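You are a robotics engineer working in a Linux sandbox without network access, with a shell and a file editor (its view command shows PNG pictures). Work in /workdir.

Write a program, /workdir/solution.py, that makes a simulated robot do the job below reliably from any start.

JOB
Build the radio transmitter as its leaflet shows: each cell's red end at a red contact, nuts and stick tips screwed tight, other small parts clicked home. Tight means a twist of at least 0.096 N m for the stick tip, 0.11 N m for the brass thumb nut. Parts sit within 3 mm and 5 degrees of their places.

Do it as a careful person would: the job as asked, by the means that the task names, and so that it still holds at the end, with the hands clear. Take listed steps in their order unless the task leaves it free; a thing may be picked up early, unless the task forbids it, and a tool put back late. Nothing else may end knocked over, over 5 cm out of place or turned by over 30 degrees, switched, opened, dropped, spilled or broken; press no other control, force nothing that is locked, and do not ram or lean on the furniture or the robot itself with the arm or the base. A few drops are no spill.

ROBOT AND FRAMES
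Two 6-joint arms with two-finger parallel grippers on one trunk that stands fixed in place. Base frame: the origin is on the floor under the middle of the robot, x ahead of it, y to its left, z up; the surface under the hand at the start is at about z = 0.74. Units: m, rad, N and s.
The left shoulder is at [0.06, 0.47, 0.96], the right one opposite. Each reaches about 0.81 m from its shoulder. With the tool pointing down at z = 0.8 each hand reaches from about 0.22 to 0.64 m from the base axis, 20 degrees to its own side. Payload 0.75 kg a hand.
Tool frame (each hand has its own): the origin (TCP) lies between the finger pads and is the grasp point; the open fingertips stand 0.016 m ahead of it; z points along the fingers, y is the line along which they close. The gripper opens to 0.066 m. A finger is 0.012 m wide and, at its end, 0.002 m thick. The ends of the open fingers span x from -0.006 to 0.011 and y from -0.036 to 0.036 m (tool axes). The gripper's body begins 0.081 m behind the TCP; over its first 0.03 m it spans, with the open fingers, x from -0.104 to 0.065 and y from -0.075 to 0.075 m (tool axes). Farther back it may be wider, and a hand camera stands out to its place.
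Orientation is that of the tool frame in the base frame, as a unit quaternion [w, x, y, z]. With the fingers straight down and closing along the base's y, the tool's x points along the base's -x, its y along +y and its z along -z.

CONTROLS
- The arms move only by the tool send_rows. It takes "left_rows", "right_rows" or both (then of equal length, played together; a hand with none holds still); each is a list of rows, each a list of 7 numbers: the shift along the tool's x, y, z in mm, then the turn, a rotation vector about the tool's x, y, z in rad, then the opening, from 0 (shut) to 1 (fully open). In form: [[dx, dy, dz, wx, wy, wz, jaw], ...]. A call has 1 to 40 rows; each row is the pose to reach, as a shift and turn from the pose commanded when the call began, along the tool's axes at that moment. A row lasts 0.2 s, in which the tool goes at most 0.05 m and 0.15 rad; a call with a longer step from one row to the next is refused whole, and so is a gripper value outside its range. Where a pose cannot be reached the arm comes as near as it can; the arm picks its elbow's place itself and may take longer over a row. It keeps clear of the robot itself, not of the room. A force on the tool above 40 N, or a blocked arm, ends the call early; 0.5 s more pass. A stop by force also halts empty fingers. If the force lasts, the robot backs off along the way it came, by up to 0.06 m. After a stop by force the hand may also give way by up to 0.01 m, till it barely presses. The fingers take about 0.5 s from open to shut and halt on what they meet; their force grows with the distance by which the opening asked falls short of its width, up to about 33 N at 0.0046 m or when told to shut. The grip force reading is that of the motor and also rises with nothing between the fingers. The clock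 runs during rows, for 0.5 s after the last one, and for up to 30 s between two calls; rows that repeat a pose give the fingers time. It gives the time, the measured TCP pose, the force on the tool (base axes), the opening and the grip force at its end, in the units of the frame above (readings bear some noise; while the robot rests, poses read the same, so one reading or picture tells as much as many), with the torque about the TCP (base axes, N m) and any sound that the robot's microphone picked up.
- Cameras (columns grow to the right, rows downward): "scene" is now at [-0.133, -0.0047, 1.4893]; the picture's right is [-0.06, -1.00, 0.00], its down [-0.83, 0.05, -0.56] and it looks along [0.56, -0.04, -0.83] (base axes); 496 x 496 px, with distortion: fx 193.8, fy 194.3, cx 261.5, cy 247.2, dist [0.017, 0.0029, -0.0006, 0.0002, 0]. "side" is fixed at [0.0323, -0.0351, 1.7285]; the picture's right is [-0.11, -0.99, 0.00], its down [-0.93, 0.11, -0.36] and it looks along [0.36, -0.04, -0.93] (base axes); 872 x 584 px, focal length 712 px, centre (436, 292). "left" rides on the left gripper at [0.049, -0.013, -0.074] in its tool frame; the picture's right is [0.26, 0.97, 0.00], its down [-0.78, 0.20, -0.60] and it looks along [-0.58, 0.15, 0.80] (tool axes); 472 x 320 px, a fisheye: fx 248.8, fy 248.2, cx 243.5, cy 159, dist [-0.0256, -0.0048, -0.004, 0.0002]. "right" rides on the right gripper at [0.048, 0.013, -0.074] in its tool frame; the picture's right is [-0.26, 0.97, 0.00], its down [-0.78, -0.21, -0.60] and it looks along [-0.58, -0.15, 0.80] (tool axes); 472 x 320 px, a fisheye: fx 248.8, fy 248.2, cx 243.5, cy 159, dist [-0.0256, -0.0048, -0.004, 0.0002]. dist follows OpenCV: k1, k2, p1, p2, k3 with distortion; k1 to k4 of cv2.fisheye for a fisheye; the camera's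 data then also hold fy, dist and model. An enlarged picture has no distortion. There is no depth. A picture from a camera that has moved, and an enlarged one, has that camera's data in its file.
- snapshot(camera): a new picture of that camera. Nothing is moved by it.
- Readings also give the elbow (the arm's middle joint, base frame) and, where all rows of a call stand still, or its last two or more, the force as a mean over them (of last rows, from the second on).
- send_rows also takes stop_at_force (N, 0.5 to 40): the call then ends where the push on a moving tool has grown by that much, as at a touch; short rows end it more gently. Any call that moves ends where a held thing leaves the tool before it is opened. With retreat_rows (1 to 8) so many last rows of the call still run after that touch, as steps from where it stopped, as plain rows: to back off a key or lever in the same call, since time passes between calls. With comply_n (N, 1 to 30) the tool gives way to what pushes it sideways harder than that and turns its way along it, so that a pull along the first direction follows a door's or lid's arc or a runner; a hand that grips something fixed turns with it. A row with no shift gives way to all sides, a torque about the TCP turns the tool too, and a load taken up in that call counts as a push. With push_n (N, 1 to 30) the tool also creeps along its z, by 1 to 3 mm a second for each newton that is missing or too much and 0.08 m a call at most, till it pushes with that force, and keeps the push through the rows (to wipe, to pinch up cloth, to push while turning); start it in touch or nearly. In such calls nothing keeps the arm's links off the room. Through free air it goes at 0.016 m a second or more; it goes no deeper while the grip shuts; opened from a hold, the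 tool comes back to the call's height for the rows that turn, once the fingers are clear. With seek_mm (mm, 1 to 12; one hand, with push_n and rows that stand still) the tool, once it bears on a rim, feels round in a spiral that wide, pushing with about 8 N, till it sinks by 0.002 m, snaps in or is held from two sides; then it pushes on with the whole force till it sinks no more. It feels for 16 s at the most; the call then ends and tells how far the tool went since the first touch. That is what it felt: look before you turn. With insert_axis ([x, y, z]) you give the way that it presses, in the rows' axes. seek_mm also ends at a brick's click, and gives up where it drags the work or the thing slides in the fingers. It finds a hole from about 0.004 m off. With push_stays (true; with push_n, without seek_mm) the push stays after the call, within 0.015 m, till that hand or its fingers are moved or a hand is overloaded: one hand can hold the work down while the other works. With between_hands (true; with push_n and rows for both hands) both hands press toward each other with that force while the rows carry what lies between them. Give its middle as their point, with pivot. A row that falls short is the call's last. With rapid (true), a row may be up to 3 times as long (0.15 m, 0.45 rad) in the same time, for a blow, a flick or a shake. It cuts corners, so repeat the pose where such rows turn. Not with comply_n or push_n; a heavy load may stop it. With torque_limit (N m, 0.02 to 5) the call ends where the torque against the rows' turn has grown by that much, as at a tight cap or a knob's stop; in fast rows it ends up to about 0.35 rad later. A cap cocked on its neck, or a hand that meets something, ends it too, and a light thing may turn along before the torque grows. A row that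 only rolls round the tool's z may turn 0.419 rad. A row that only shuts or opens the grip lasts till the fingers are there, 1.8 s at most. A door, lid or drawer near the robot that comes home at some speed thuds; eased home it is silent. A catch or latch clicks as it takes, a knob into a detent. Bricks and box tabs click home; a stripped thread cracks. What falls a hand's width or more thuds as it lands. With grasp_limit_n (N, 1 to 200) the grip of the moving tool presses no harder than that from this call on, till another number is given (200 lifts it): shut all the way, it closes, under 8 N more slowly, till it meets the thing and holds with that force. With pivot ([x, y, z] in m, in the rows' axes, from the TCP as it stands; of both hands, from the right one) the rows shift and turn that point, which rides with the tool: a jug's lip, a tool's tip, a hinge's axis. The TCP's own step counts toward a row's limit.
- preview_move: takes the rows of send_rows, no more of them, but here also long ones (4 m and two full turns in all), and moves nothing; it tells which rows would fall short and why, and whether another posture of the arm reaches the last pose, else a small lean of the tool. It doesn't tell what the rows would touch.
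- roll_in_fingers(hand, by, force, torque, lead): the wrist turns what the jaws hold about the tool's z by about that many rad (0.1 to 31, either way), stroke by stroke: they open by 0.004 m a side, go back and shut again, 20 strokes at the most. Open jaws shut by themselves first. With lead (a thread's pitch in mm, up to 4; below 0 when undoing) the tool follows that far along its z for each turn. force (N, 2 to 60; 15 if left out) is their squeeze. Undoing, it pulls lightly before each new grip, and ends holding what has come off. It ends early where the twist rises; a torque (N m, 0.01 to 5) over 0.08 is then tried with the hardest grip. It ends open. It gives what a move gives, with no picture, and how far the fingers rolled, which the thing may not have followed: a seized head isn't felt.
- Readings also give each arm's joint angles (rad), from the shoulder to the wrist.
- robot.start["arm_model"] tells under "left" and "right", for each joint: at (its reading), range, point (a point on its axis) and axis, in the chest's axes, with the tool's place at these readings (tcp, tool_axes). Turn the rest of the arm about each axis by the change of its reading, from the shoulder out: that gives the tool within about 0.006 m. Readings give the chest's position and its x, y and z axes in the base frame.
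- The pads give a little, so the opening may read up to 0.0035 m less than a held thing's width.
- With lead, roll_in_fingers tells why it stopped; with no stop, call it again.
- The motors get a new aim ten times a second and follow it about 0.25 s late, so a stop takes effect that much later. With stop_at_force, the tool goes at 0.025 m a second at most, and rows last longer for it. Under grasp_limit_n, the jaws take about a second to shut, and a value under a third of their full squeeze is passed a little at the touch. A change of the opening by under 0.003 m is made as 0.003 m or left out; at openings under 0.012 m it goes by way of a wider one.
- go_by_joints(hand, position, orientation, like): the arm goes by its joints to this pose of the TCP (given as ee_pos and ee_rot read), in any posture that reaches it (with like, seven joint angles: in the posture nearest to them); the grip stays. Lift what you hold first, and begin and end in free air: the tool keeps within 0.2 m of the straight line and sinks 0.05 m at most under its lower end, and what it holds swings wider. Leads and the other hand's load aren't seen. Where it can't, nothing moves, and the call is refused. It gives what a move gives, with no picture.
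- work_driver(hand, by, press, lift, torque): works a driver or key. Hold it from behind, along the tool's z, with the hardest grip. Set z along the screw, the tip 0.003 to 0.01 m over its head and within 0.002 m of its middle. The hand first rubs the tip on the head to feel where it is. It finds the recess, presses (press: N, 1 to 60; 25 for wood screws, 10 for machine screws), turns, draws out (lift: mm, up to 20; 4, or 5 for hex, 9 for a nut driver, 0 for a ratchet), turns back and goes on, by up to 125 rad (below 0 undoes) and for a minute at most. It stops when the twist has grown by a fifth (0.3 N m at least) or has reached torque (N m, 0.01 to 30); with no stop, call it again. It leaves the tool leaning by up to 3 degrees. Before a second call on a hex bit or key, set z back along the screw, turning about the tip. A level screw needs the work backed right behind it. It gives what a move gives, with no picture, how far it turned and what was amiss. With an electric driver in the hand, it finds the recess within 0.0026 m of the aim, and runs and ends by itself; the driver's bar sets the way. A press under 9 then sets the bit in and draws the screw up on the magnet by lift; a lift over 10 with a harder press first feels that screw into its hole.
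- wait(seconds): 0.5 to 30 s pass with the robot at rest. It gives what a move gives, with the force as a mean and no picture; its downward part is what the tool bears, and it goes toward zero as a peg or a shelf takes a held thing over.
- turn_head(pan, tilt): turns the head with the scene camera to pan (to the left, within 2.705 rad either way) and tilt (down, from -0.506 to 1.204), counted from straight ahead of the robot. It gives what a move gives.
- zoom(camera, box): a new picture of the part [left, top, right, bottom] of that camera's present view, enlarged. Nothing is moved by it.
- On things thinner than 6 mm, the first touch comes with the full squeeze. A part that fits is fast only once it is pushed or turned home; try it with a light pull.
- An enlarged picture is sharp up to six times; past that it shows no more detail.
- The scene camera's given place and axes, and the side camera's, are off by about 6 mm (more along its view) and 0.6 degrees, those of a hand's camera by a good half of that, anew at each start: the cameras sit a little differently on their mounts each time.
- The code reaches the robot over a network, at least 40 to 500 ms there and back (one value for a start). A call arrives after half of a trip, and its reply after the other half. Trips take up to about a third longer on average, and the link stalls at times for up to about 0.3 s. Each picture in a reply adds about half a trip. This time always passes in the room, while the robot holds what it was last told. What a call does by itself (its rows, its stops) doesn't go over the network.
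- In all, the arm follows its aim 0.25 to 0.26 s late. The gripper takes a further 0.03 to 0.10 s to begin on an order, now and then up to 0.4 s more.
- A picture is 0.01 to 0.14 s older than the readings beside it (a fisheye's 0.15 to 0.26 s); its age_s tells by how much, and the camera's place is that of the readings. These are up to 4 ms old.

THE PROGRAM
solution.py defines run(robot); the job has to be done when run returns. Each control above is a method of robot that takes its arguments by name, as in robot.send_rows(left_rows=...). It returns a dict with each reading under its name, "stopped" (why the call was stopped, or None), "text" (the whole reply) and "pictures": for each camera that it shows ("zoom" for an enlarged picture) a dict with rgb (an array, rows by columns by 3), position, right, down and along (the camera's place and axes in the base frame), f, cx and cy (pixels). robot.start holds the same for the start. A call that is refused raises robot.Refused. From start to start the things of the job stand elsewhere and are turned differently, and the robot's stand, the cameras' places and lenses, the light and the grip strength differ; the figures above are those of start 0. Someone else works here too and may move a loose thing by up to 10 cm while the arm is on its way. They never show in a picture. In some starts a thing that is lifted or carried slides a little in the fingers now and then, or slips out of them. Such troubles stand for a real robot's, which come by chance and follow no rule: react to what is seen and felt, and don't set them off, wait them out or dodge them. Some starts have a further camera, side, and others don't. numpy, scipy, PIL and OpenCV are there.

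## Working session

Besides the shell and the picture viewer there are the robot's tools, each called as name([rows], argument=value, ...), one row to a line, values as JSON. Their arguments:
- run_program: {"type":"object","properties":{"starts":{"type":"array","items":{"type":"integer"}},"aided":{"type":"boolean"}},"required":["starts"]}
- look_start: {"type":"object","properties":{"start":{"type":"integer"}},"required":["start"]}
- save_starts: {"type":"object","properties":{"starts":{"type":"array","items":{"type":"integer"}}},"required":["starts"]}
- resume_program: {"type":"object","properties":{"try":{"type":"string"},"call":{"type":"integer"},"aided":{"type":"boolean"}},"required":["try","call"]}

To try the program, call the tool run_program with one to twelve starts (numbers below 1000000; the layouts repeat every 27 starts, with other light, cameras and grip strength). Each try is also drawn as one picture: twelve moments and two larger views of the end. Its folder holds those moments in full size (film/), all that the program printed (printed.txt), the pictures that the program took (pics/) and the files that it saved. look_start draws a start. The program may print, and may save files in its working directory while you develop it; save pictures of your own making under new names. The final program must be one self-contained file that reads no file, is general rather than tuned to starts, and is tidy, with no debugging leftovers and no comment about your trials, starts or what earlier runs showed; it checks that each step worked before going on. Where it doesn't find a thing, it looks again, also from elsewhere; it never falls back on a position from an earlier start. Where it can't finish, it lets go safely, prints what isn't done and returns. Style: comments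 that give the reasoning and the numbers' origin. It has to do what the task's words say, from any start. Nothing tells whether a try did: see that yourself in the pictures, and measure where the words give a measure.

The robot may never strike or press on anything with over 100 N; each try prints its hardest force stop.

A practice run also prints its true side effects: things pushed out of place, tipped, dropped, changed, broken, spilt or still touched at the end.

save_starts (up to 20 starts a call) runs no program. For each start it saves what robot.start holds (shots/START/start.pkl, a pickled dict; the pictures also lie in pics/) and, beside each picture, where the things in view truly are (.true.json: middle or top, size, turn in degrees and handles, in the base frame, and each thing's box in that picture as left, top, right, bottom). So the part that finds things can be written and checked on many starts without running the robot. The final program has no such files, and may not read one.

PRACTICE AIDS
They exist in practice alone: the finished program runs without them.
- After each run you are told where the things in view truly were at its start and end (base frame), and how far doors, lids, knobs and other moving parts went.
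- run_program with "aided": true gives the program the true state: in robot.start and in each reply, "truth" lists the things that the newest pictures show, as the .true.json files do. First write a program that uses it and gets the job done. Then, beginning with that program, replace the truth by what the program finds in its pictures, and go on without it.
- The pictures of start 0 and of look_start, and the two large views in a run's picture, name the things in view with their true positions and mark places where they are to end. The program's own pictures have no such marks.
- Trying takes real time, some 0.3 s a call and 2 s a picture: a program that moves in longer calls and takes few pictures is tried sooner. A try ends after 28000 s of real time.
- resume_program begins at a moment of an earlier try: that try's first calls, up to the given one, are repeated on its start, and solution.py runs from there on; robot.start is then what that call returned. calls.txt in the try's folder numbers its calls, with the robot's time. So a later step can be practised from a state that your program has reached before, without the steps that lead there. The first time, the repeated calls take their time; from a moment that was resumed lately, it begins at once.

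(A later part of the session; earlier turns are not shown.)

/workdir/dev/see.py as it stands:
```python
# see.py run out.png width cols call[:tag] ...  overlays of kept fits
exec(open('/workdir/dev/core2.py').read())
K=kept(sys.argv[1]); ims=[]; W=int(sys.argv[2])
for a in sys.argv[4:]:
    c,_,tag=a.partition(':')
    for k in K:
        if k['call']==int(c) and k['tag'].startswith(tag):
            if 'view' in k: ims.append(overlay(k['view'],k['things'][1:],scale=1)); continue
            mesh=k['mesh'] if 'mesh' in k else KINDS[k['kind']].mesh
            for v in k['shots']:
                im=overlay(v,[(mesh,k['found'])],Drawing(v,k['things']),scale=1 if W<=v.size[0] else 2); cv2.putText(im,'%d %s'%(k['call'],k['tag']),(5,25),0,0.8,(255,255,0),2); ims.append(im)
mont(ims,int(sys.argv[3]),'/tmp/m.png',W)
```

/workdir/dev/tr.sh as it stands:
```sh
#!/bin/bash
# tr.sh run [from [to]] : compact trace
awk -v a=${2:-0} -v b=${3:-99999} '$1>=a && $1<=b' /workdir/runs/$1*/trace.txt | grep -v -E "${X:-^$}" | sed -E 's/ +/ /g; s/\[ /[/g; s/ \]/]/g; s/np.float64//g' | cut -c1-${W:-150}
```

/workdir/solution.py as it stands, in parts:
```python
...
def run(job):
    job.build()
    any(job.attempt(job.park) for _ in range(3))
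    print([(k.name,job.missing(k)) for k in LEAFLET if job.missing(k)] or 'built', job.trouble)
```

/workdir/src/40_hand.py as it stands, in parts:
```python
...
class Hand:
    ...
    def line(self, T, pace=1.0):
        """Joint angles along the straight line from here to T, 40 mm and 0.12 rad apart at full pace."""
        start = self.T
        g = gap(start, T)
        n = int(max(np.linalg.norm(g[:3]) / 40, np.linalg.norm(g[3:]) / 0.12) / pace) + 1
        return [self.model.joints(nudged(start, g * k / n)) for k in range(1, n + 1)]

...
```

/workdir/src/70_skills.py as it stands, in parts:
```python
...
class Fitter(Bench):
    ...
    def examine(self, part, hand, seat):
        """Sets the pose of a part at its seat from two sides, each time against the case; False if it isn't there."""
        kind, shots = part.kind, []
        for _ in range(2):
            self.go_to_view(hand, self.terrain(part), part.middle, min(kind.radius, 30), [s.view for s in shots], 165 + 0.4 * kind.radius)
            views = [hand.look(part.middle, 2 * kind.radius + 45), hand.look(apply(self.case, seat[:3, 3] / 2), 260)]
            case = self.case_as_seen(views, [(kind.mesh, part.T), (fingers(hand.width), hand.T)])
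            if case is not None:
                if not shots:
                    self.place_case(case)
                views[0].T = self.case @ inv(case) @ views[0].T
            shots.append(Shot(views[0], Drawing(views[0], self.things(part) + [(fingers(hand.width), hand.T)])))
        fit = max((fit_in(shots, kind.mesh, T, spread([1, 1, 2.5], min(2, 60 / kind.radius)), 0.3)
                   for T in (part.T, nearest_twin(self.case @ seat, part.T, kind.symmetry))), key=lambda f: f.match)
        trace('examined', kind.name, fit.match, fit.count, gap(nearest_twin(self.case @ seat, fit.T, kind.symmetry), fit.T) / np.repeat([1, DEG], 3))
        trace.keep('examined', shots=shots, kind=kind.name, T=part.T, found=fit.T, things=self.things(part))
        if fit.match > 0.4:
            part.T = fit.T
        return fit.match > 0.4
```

run_program(starts=[108,110,112,113])

```text
start 108: the program ran to its end; ended at 4587 s after 3035 calls; force stops 0; side effects: none; picture: runs/038_start108/film.png
truly, at the start (base frame, m): stick unit middle [0.496, -0.273, 0.776], turned -136.0 degrees; stick unit middle [0.566, -0.212, 0.776], turned -177.0 degrees; transmitter cover middle [0.51, 0.185, 0.773], turned 0.0 degrees; lithium cell middle [0.337, 0.114, 0.757], turned -77.0 degrees; stick tip middle [0.349, -0.157, 0.754], turned 111.0 degrees; trim knob middle [0.584, 0.046, 0.756], turned 94.0 degrees; brass thumb nut middle [0.297, -0.303, 0.754], turned -154.0 degrees; lithium cell middle [0.372, 0.259, 0.757], turned 41.0 degrees; stick tip middle [0.32, -0.215, 0.758], turned -90.0 degrees; trim knob middle [0.527, -0.156, 0.756], turned -172.0 degrees; brass thumb nut middle [0.37, -0.265, 0.754], turned -90.0 degrees; display module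 middle [0.273, -0.13, 0.754], turned 31.0 degrees; radio module middle [0.587, -0.104, 0.76], turned -40.0 degrees; transmitter aerial middle [0.435, -0.275, 0.794], turned -90.0 degrees; grey project board middle [0.455, -0.02, 0.75], turned -90.0 degrees; transmitter case middle [0.485, -0.02, 0.773], turned -90.0 degrees
truly, at the end (base frame, m): stick unit middle [0.469, -0.07, 0.782], turned 89.0 degrees; stick unit middle [0.472, 0.034, 0.782], turned -2.0 degrees; transmitter cover middle [0.465, -0.018, 0.779], turned -91.0 degrees; lithium cell middle [0.422, 0.024, 0.766], turned -92.0 degrees; stick tip middle [0.472, 0.034, 0.814], turned -156.0 degrees; trim knob middle [0.515, -0.067, 0.797], turned 178.0 degrees; brass thumb nut middle [0.473, 0.066, 0.794], turned -110.0 degrees; lithium cell middle [0.42, -0.058, 0.766], turned -91.0 degrees; stick tip middle [0.469, -0.07, 0.814], turned -35.0 degrees; trim knob middle [0.517, 0.029, 0.797], turned -155.0 degrees; brass thumb nut middle [0.469, -0.102, 0.794], turned -21.0 degrees; display module middle [0.453, -0.017, 0.773], turned -92.0 degrees; radio module middle [0.507, -0.019, 0.776], turned -91.0 degrees; transmitter aerial middle [0.507, -0.019, 0.835], turned -176.0 degrees; dusting brush middle [0.34, 0.465, 0.783], turned -90.0 degrees; alcohol bottle middle [0.445, 0.47, 0.788], turned -90.0 degrees
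built the thumb nut has moved
calls 3035 real 2472 s

start 110: the program ran to its end; ended at 1311 s after 738 calls; force stops 0; side effects: none; picture: runs/038_start110/film.png
truly, at the start (base frame, m): stick unit middle [0.489, -0.251, 0.776], turned -31.0 degrees; stick unit middle [0.636, -0.289, 0.774], turned 9.0 degrees; transmitter cover middle [0.51, 0.185, 0.773], turned 0.0 degrees; lithium cell middle [0.307, 0.139, 0.757], turned -27.0 degrees; stick tip middle [0.322, -0.14, 0.754], turned 161.0 degrees; trim knob middle [0.36, -0.231, 0.756], turned 113.0 degrees; brass thumb nut middle [0.276, -0.233, 0.748], turned 134.0 degrees; lithium cell middle [0.393, 0.249, 0.757], turned 117.0 degrees; stick tip middle [0.32, -0.215, 0.758], turned -90.0 degrees; trim knob middle [0.363, 0.11, 0.756], turned -80.0 degrees; brass thumb nut middle [0.385, -0.274, 0.754], turned 8.0 degrees; display module middle [0.275, -0.09, 0.749], turned 72.0 degrees; radio module middle [0.523, -0.181, 0.76], turned -85.0 degrees; transmitter aerial middle [0.435, -0.275, 0.794], turned -90.0 degrees; folded club t-shirt middle [0.43, -0.468, 0.771], turned -89.0 degrees; folded club t-shirt middle [0.438, -0.463, 0.75], turned -91.0 degrees
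truly, at the end (base frame, m): stick unit middle [0.491, -0.072, 0.782], turned -90.0 degrees; stick unit middle [0.637, -0.289, 0.774], turned 8.0 degrees; transmitter cover middle [0.51, 0.185, 0.773], turned 0.0 degrees; lithium cell middle [0.44, 0.02, 0.766], turned -90.0 degrees; stick tip middle [0.322, -0.14, 0.754], turned 161.0 degrees; trim knob middle [0.36, -0.231, 0.756], turned 113.0 degrees; brass thumb nut middle [0.276, -0.233, 0.748], turned 134.0 degrees; lithium cell middle [0.44, -0.062, 0.766], turned -90.0 degrees; stick tip middle [0.32, -0.215, 0.758], turned -90.0 degrees; trim knob middle [0.363, 0.11, 0.756], turned -80.0 degrees; brass thumb nut middle [0.385, -0.274, 0.754], turned 8.0 degrees; display module middle [0.275, -0.09, 0.749], turned 72.0 degrees; radio module middle [0.523, -0.181, 0.76], turned -85.0 degrees; transmitter aerial middle [0.435, -0.275, 0.794], turned -90.0 degrees; dusting brush middle [0.34, 0.465, 0.783], turned -90.0 degrees; alcohol bottle middle [0.445, 0.47, 0.788], turned -90.0 degrees
[('stick unit', 1), ('radio module', 1), ('display', 1), ('cover', 1), ('thumb nut', 2), ('trim knob', 2), ('stick tip', 2), ('aerial', 1)] there is no way to take the stick unit
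calls 738 real 605 s

start 112: the program ran to its end; ended at 1139 s after 688 calls; force stops 0; side effects: none; picture: runs/038_start112/film.png
truly, at the start (base frame, m): stick unit middle [0.592, -0.149, 0.776], turned 18.0 degrees; stick unit middle [0.58, -0.267, 0.776], turned -94.0 degrees; transmitter cover middle [0.479, 0.205, 0.773], turned 1.0 degrees; lithium cell middle [0.34, 0.097, 0.757], turned -36.0 degrees; stick tip middle [0.294, -0.181, 0.755], turned 35.0 degrees; trim knob middle [0.425, -0.143, 0.756], turned 23.0 degrees; brass thumb nut middle [0.311, -0.288, 0.754], turned -160.0 degrees; lithium cell middle [0.36, 0.195, 0.757], turned 90.0 degrees; stick tip middle [0.362, -0.247, 0.755], turned 149.0 degrees; trim knob middle [0.263, -0.14, 0.749], turned -90.0 degrees; brass thumb nut middle [0.481, -0.286, 0.754], turned -169.0 degrees; display module middle [0.516, -0.227, 0.757], turned 53.0 degrees; radio module middle [0.587, 0.026, 0.76], turned -72.0 degrees; transmitter aerial middle [0.435, -0.275, 0.794], turned -90.0 degrees; grey project board middle [0.455, -0.02, 0.75], turned -90.0 degrees; transmitter case middle [0.485, -0.02, 0.773], turned -90.0 degrees
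truly, at the end (base frame, m): stick unit middle [0.49, -0.072, 0.782], turned 90.0 degrees; stick unit middle [0.49, 0.032, 0.782], turned -90.0 degrees; transmitter cover middle [0.479, 0.205, 0.773], turned 1.0 degrees; lithium cell middle [0.44, -0.061, 0.767], turned -89.0 degrees; stick tip middle [0.293, -0.18, 0.754], turned 125.0 degrees; trim knob middle [0.425, -0.143, 0.756], turned 23.0 degrees; brass thumb nut middle [0.311, -0.288, 0.754], turned -160.0 degrees; lithium cell middle [0.439, 0.021, 0.766], turned -90.0 degrees; stick tip middle [0.363, -0.246, 0.754], turned 59.0 degrees; trim knob middle [0.263, -0.14, 0.749], turned -90.0 degrees; brass thumb nut middle [0.481, -0.286, 0.754], turned -169.0 degrees; display module middle [0.516, -0.227, 0.757], turned 53.0 degrees; radio module middle [0.587, 0.026, 0.76], turned -72.0 degrees; transmitter aerial middle [0.435, -0.275, 0.794], turned -90.0 degrees; dusting brush middle [0.34, 0.465, 0.783], turned -90.0 degrees; alcohol bottle middle [0.445, 0.47, 0.788], turned -90.0 degrees
[('radio module', 1), ('display', 1), ('cover', 1), ('thumb nut', 2), ('trim knob', 2), ('stick tip', 2), ('aerial', 1)] there is no way to take the radio module
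calls 688 real 559 s

start 113: the program ran to its end; ended at 4892 s after 2619 calls; force stops 0; side effects: none; picture: runs/038_start113/film.png
truly, at the start (base frame, m): stick unit middle [0.367, -0.138, 0.776], turned -87.0 degrees; stick unit middle [0.593, -0.294, 0.776], turned 115.0 degrees; transmitter cover middle [0.51, 0.185, 0.773], turned 0.0 degrees; lithium cell middle [0.322, 0.115, 0.757], turned -3.0 degrees; stick tip middle [0.421, -0.141, 0.755], turned 28.0 degrees; trim knob middle [0.31, 0.069, 0.756], turned 84.0 degrees; brass thumb nut middle [0.308, -0.27, 0.754], turned 20.0 degrees; lithium cell middle [0.36, 0.195, 0.757], turned 90.0 degrees; stick tip middle [0.288, -0.205, 0.755], turned -176.0 degrees; trim knob middle [0.31, -0.141, 0.756], turned 174.0 degrees; brass thumb nut middle [0.473, -0.247, 0.754], turned 21.0 degrees; display module middle [0.293, -0.039, 0.757], turned 89.0 degrees; radio module middle [0.534, -0.201, 0.76], turned -3.0 degrees; transmitter aerial middle [0.435, -0.275, 0.794], turned -90.0 degrees; grey project board middle [0.455, -0.02, 0.75], turned -90.0 degrees; transmitter case middle [0.485, -0.02, 0.773], turned -90.0 degrees
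truly, at the end (base frame, m): stick unit middle [0.475, -0.088, 0.782], turned 82.0 degrees; stick unit middle [0.488, 0.015, 0.782], turned 83.0 degrees; transmitter cover middle [0.476, -0.036, 0.779], turned -97.0 degrees; lithium cell middle [0.437, 0.011, 0.766], turned -98.0 degrees; stick tip middle [0.421, -0.14, 0.754], turned 116.0 degrees; trim knob middle [0.532, 0.005, 0.797], turned 150.0 degrees; brass thumb nut middle [0.471, -0.12, 0.794], turned -152.0 degrees; lithium cell middle [0.427, -0.071, 0.766], turned -97.0 degrees; stick tip middle [0.475, -0.088, 0.814], turned -128.0 degrees; trim knob middle [0.52, -0.09, 0.797], turned 81.0 degrees; brass thumb nut middle [0.492, 0.047, 0.794], turned 83.0 degrees; display module middle [0.464, -0.034, 0.774], turned -98.0 degrees; radio module middle [0.517, -0.041, 0.776], turned 82.0 degrees; transmitter aerial middle [0.436, -0.275, 0.794], turned -90.0 degrees; dusting brush middle [0.34, 0.465, 0.783], turned -90.0 degrees; alcohol bottle middle [0.445, 0.47, 0.788], turned -90.0 degrees
[('stick tip', 1), ('aerial', 1)] there is no way to take the stick tip
calls 2619 real 2345 s
```

```bash
cd /workdir && cat > dev/sum.py <<'E'
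# sum.py run... : one line per state, with anomalies
import sys,glob,re
for a in sys.argv[1:]:
  for d in sorted(glob.glob(f'/workdir/runs/{a}*/trace.txt')):
    print('#',d.split('/')[-2]); line=[]; last=None; tries=0; push=0; tw=[]; rep=0
    def flush():
        global line,last,rep
        s=' '.join(line); key=re.sub(r'^\d+|[\d.]+','',s)
        if line and key==last and '!!' in s: rep+=1
        elif line:
            if rep: print('   (x%d)'%rep); rep=0
            print(s)
        last=key; line=[]
    for l in open(d):
        t=re.sub(r'[\[\](),]',' ',l).split(); c=t[0]; f=lambda i:float(t[i])
        if t[1]=='==': flush(); line=[c,t[-2][:5]+':']
        elif t[1]=='!!': line.append('!!'+c+' '+' '.join(t[4:t.index('@')])+'@'+t[t.index('@')+1].split(':')[0]+';')
        elif t[1]=='grip' and t[2]!='inf': line.append('%s%.1f'%(t[3][0].upper(),f(2)))
        elif t[1]=='release' and t[3]=='False': line.append('rest')
        elif t[1]=='measure' and int(t[-9])>2: line.append('m%s'%t[-9])
        elif t[1]=='in' and max(abs(f(i)) for i in(-6,-5,-4))>2 or t[1]=='in' and max(abs(f(i)) for i in(-3,-2,-1))>4: line.append('slid@'+c)
        elif t[1]=='sink': tries=max(tries,int(t[-1]))
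        elif t[1]=='push': push=int(t[2])
        elif t[1]=='turn': tw.append(f(3))
        elif t[1]=='>>' and 'snap' not in l: line.append('<'+' '.join(t[2:8])+'@'+c+'>')
        elif t[1]=='stroke': line.append('str%s/%d°'%(t[-1],57.3*(1-f(-2)**2)**.5))
        elif t[1]=='examined':
            if tries: line.append('rim%d'%tries)
            if push: line.append('%dN'%push)
            if tw: line.append('tw%d:%.2f'%(len(tw),max(tw)))
            line.append('[%.1f %.1f %.0f°]'%((f(-6)**2+f(-5)**2)**.5,f(-4),(f(-3)**2+f(-2)**2+f(-1)**2)**.5)); tries=push=0; tw=[]
    flush()
    if rep: print('   (x%d)'%rep)
E
python3 dev/sum.py 038
```

```text
# 038_start108
115 cell: L1.2 14N [0.4 0.5 1°]
182 cell: L1.9 rest R0.8 11N [0.5 0.8 1°]
288 unit: R1.5 [0.4 0.5 0°]
358 unit: R2.4 rest L1.4 [0.4 0.4 0°]
461 modul: !!471 the radio module is not where it seemed to be@measure;
480 modul: R3.4 rest R1.2 20N [0.2 0.2 0°]
585 displ: m3 m4 !!599 the display is not where it seemed to be@measure;
607 displ: !!660 the display is not where it seemed to be@measure;
668 displ: !!760 no display is to be seen@search;
769 displ: !!776 the right arm was stopped: out of reach@play;
786 displ: m3 m4 R3.4 slid@823 rim1 14N [0.2 -0.5 1°]
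877 cover: L3.3 rest
920 cover: L1.6 [0.3 0.1 0°]
1017 nut: R0.2 [0.7 4.7 0°] str43/0° !!1084 the thumb nut has moved@approach;
1091 nut: [0.8 5.3 1°] str43/0° !!1105 the thumb nut has moved@approach;
1112 nut: [0.9 4.8 0°] str43/0° tw79:0.24 [0.3 0.5 1°]
1357 nut: R1.5 rest L0.6 [0.5 4.7 0°] str19/22° tw153:0.29 [0.2 -0.2 1°]
2017 knob: R0.5 11N [0.6 0.7 1°]
2092 knob: R1.5 rest L0.5 14N [0.4 -0.1 0°]
2201 tip: R0.3 [0.3 2.1 1°] str23/22° tw36:0.03 [0.8 0.6 1°] str25/13° tw67:0.17 [0.4 0.0 1°]
2593 tip: R4.2 [0.3 2.7 1°] str21/22° tw106:0.21 [0.7 -0.1 2°]
2974 aeria: R1.0 17N [0.4 0.4 0°]
# 038_start110
111 cell: L1.5 11N [0.4 0.7 1°]
181 cell: L3.7 rest R0.8 <stopped in row 5 right hand@239> !!239 the right arm was stopped: stopped in row 5 right hand : the held thing left the tool; the commanded pose is now the measured one@play;
248 cell: R0.9 14N [0.2 -0.1 0°]
316 unit: R1.4 <heard: thud@342> <stopped in row 4 right hand@342> !!342 the right arm was stopped: stopped in row 4 right hand : the held thing left the tool; the commanded pose is now the measured one@play;
351 unit: R1.4 [0.6 0.4 0°]
421 unit: !!432 there is no way to take the stick unit@carry;
   (x17)
# 038_start112
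113 cell: L1.3 !!125 the cell has moved@approach;
134 cell: R1.0 14N [0.7 0.6 1°]
208 cell: L1.7 11N [0.4 0.5 0°]
273 unit: R1.6 [0.1 0.5 0°]
344 unit: R2.4 rest slid@367 rest L1.5 [0.4 0.3 0°]
443 modul: !!450 there is no way to take the radio module@carry;
   (x13)
# 038_start113
123 cell: L1.1 11N [0.5 0.6 0°]
191 cell: L2.0 rest R0.8 11N [0.4 0.2 2°]
298 unit: R1.1 [0.5 0.4 0°]
366 unit: R2.7 rest L1.5 [0.4 0.5 0°]
477 modul: R3.1 20N [0.2 0.2 0°]
544 displ: m3 R0.3 !!560 the display has moved@approach;
   (x1)
593 displ: R0.5 !!604 the display has moved@approach;
612 displ: m3 R0.4 !!627 the display has moved@approach;
635 displ: m3 R0.5 slid@667 rim5 14N [0.5 0.6 2°]
716 cover: L1.5 [0.4 0.1 0°]
799 nut: R0.2 [0.2 4.8 0°] str43/0° tw80:0.20 [0.4 0.4 1°]
1102 nut: R2.1 rest L1.0 [0.1 4.8 0°] str18/22° tw152:0.24 [0.4 0.3 1°]
1778 knob: R0.4 11N [0.2 -0.0 1°]
1838 knob: L1.4 14N [0.2 0.1 0°]
1898 tip: R4.6 rest L2.9 rest R0.3 [0.1 2.0 1°] str26/13° tw35:0.03 [0.3 0.1 1°] str44/0° tw57:0.17 [0.3 0.1 1°]
2291 tip: !!2300 there is no way to take the stick tip@carry;
   (x18)
```

```bash
cd /workdir && X="== state|settled| turn | sink |case|gripped" W=110 dev/tr.sh 038_start108 2240 2593; X="settled| turn | sink |case|gripped" W=120 dev/tr.sh 038_start108 1070 1125; X="settled| turn | sink |case|gripped|options" W=120 dev/tr.sh 038_start113 544 670
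```

```text
2254 examined stick tip 0.76 209 [-0.03 0.26 2.13 -0.46 1.22 -0.]
2254 stroke [((0.7700794906336668), 'right', array([-0.38, 0. , -0.92]), 23)]
2260 last look stick tip 0.73 113 0.92 [0.62 -0.19 0.11] [-1.5 -0.02 -0.04]
2278 height [5.77 -52.6 58.25] 2.31 0.00
2298 height [5.85 -52.86 58.34] 2.39 0.00
2321 height [5.95 -52.96 58.08] 2.31 0.02
2343 height [5.9 -53. 57.95] 2.20 0.00
2368 height [6.03 -53.14 57.53] 1.93 0.03
2403 examined stick tip 0.80 224 [-0.8 -0.04 0.56 -0.82 0.86 -0.]
2403 stroke [((0.7597779714714425), 'right', array([-0.26, 0. , -0.97]), 25)]
2410 last look stick tip 0.91 108 0.81 [1.03 -0.66 0.01] [-0.99 -0.46 -0.09]
2444 height [6.4 -52.44 56.71] 0.17 0.12
2488 height [6.16 -52.55 57.01] -0.23 0.17
2535 height [5.85 -52.94 57.14] -0.63 0.14
2586 examined stick tip 0.74 216 [-0.37 -0.23 0.03 -1.18 0.72 0.]
2593 options [(4.2, [-137, -137, 7], 52, 0)]
1077 examined thumb nut 0.75 314 [-0.2 0.64 4.67 0.06 -0.11 -0.]
1077 stroke [((0.6138136696606961), 'right', array([0., 0., -1.]), 43)]
1084 last look thumb nut 0.52 155 -0.29 [0.22 -0.19 0.08] [0.15 0.06 -0.25]
1084 !! TROUBLE Trouble the thumb nut has moved @ approach:74 < screw:288 < finish:148 < fit_one:173
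1091 == state thumb nut 825s
1100 examined thumb nut 0.77 311 [-0.66 0.41 5.26 -0.49 0.13 0.]
1100 stroke [((0.5355381687997737), 'right', array([0., 0., -1.]), 43)]
1105 last look thumb nut 0.47 155 -0.18 [0.43 -0.13 0.04] [-0.32 0.83 -0.24]
1105 !! TROUBLE Trouble the thumb nut has moved @ approach:74 < screw:288 < finish:148 < fit_one:162
1112 == state thumb nut 837s
1122 examined thumb nut 0.76 307 [-0.72 0.59 4.76 -0.27 0.01 0.]
1122 stroke [((0.6054725355466525), 'right', array([0., 0., -1.]), 43)]
 544 == state display 494s
 551 measure display 2 1.04 1.04 [-191.98 -19.19 8.93] [0.03 0. 1.]
 555 measure display 3 1.04 1.04 [-191.99 -19.27 8.96] [-0.01 0. 1.]
 555 grip 0.34 right [-192.02 -11.82 24.28] [0. -0.38 -0.92] 23.60
 560 last look display 0.45 370 -0.44 [-0.4 -0.02 -0.55] [-0.13 2.06 0.02]
 560 !! TROUBLE Trouble the display has moved @ approach:74 < take:89 < carry:109 < fit_one:172
 568 == state display 513s
 576 measure display 2 1.05 1.05 [-192.03 -19.07 9.17] [-0.01 0.01 1.]
 579 measure display 3 1.09 1.09 [-191.67 -19.09 9.51] [0. 0.01 1.]
 579 grip 0.53 right [-191.53 -11.56 24.8] [-0.01 -0.39 -0.92] 23.60
 585 last look display 0.36 378 -0.65 [-0.29 -0.43 -0.26] [-1.46 -0.15 0.19]
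 585 !! TROUBLE Trouble the display has moved @ approach:74 < take:89 < carry:109 < fit_one:172
 593 == state display 531s
 600 measure display 2 1.12 1.12 [-191.48 -19.23 8.87] [-0.02 0. 1.]
 600 grip 0.53 right [-191.74 -12.94 25.06] [0.02 -0.26 -0.96] 23.60
 604 last look display 0.53 465 -0.15 [1.01 -0.63 0.16] [-1.72 -3.39 -0.12]
 604 !! TROUBLE Trouble the display has moved @ approach:74 < take:89 < carry:109 < fit_one:172
 612 == state display 543s
 619 measure display 2 1.03 1.03 [-192.03 -19.25 8.77] [-0. -0. 1.]
 622 measure display 3 1.08 1.08 [-192.02 -19.21 9.06] [-0.01 -0. 1.]
 622 grip 0.39 right [-192.03 -11.77 24.39] [0. -0.38 -0.92] 23.60
 627 last look display 0.45 370 -0.46 [-0.47 -0.09 -0.71] [-0.29 1.75 -0.13]
 627 !! TROUBLE Trouble the display has moved @ approach:74 < take:89 < carry:109 < fit_one:172
 635 == state display 559s
 643 measure display 2 1.08 1.08 [-191.43 -19.41 9.17] [0.02 -0. 1.]
 647 measure display 3 1.13 1.13 [-191.71 -19.52 8.76] [0. 0. 1.]
 647 grip 0.46 right [-191.56 -13.22 24.95] [-0.01 -0.26 -0.96] 23.60
 653 last look display 0.51 463 -0.04 [1.3 -0.13 0.13] [-1.55 -4.18 0.15]
 661 in hand display 0.45 0.43 457 [-0.18 0.06 -0.97 -0.12 -0.23 -0.26]
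 661 release 0.53 True [-13.72 -0.85 15.4] [0. 0. 1.] [0. 0.26 -0.97]
 667 in hand display 0.42 0.41 430 [0.05 -2.05 0.12 2.86 0.11 -0.05]
 669 in hand display 0.43 0.44 428 [0.01 1.53 -0.39 1.37 -0.12 0.04]
```

```bash
cd /workdir && python3 dev/see.py 038_start113 400 4 555:measure 560:last 585:last 653:last 661:in 667:in && cp /tmp/m.png /tmp/m1.png; X="settled| turn | sink |case|gripped|options" W=120 dev/tr.sh 038_start108 585 840; python3 dev/see.py 038_start108 400 4 599:measure 660:measure 823:in
```

```text
 585 == state display 517s
 592 measure display 2 0.66 0.42 [-211.54 -111.37 4.44] [-0.52 0.67 0.53]
 596 measure display 3 0.68 0.48 [-212.61 -110.57 4.99] [-0.45 0.57 0.68]
 599 measure display 4 0.16 0.03 [-216.41 -103.81 7.84] [-0.24 0.01 0.97]
 599 !! TROUBLE Trouble the display is not where it seemed to be @ measure:265 < carry:104 < fit_one:172 < attempt:16
 607 == state display 536s
 660 measure display 2 0.34 0.10 [-213.05 -116.75 7.94] [-0.56 0.73 0.4]
 660 !! TROUBLE Trouble the display is not where it seemed to be @ measure:265 < carry:104 < fit_one:172 < attempt:16
 668 == state display 568s
 760 !! TROUBLE Trouble no display is to be seen @ search:246 < fit_one:159 < attempt:16
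 769 == state display 617s
 776 !! TROUBLE Trouble the right arm was stopped: out of reach @ play:188 < follow:210 < move:215 < travel:77
 786 == state display 626s
 797 measure display 2 0.93 0.55 [-212.33 -109.97 5.52] [-0.49 0.54 0.69]
 803 measure display 3 0.35 0.17 [-215.15 -104.33 6.93] [-0.33 0.17 0.93]
 808 measure display 4 0.80 0.66 [-212.51 -109.61 5.46] [-0.49 0.55 0.67]
 808 grip 3.38 right [-213.75 -97.43 17.31] [0.13 -0.7 -0.7] 23.60
 813 last look display 0.65 298 0.31 [0.02 -0.42 0.12] [-0.3 -0.27 -0.27]
 823 in hand display 0.46 0.56 397 [-0.41 -0.06 3.36 0.89 -0.19 -1.56]
 823 release 0.16 True [-13.48 -1.31 15.4] [0. 0. 1.] [0.02 0.4 -0.92]
 829 in hand display 0.48 0.46 408 [0.11 -0.42 0.4 1.89 -0.38 0.31]
 831 in hand display 0.47 0.45 410 [-0.06 -0.24 -0.03 1. -0.49 -0.08]
```

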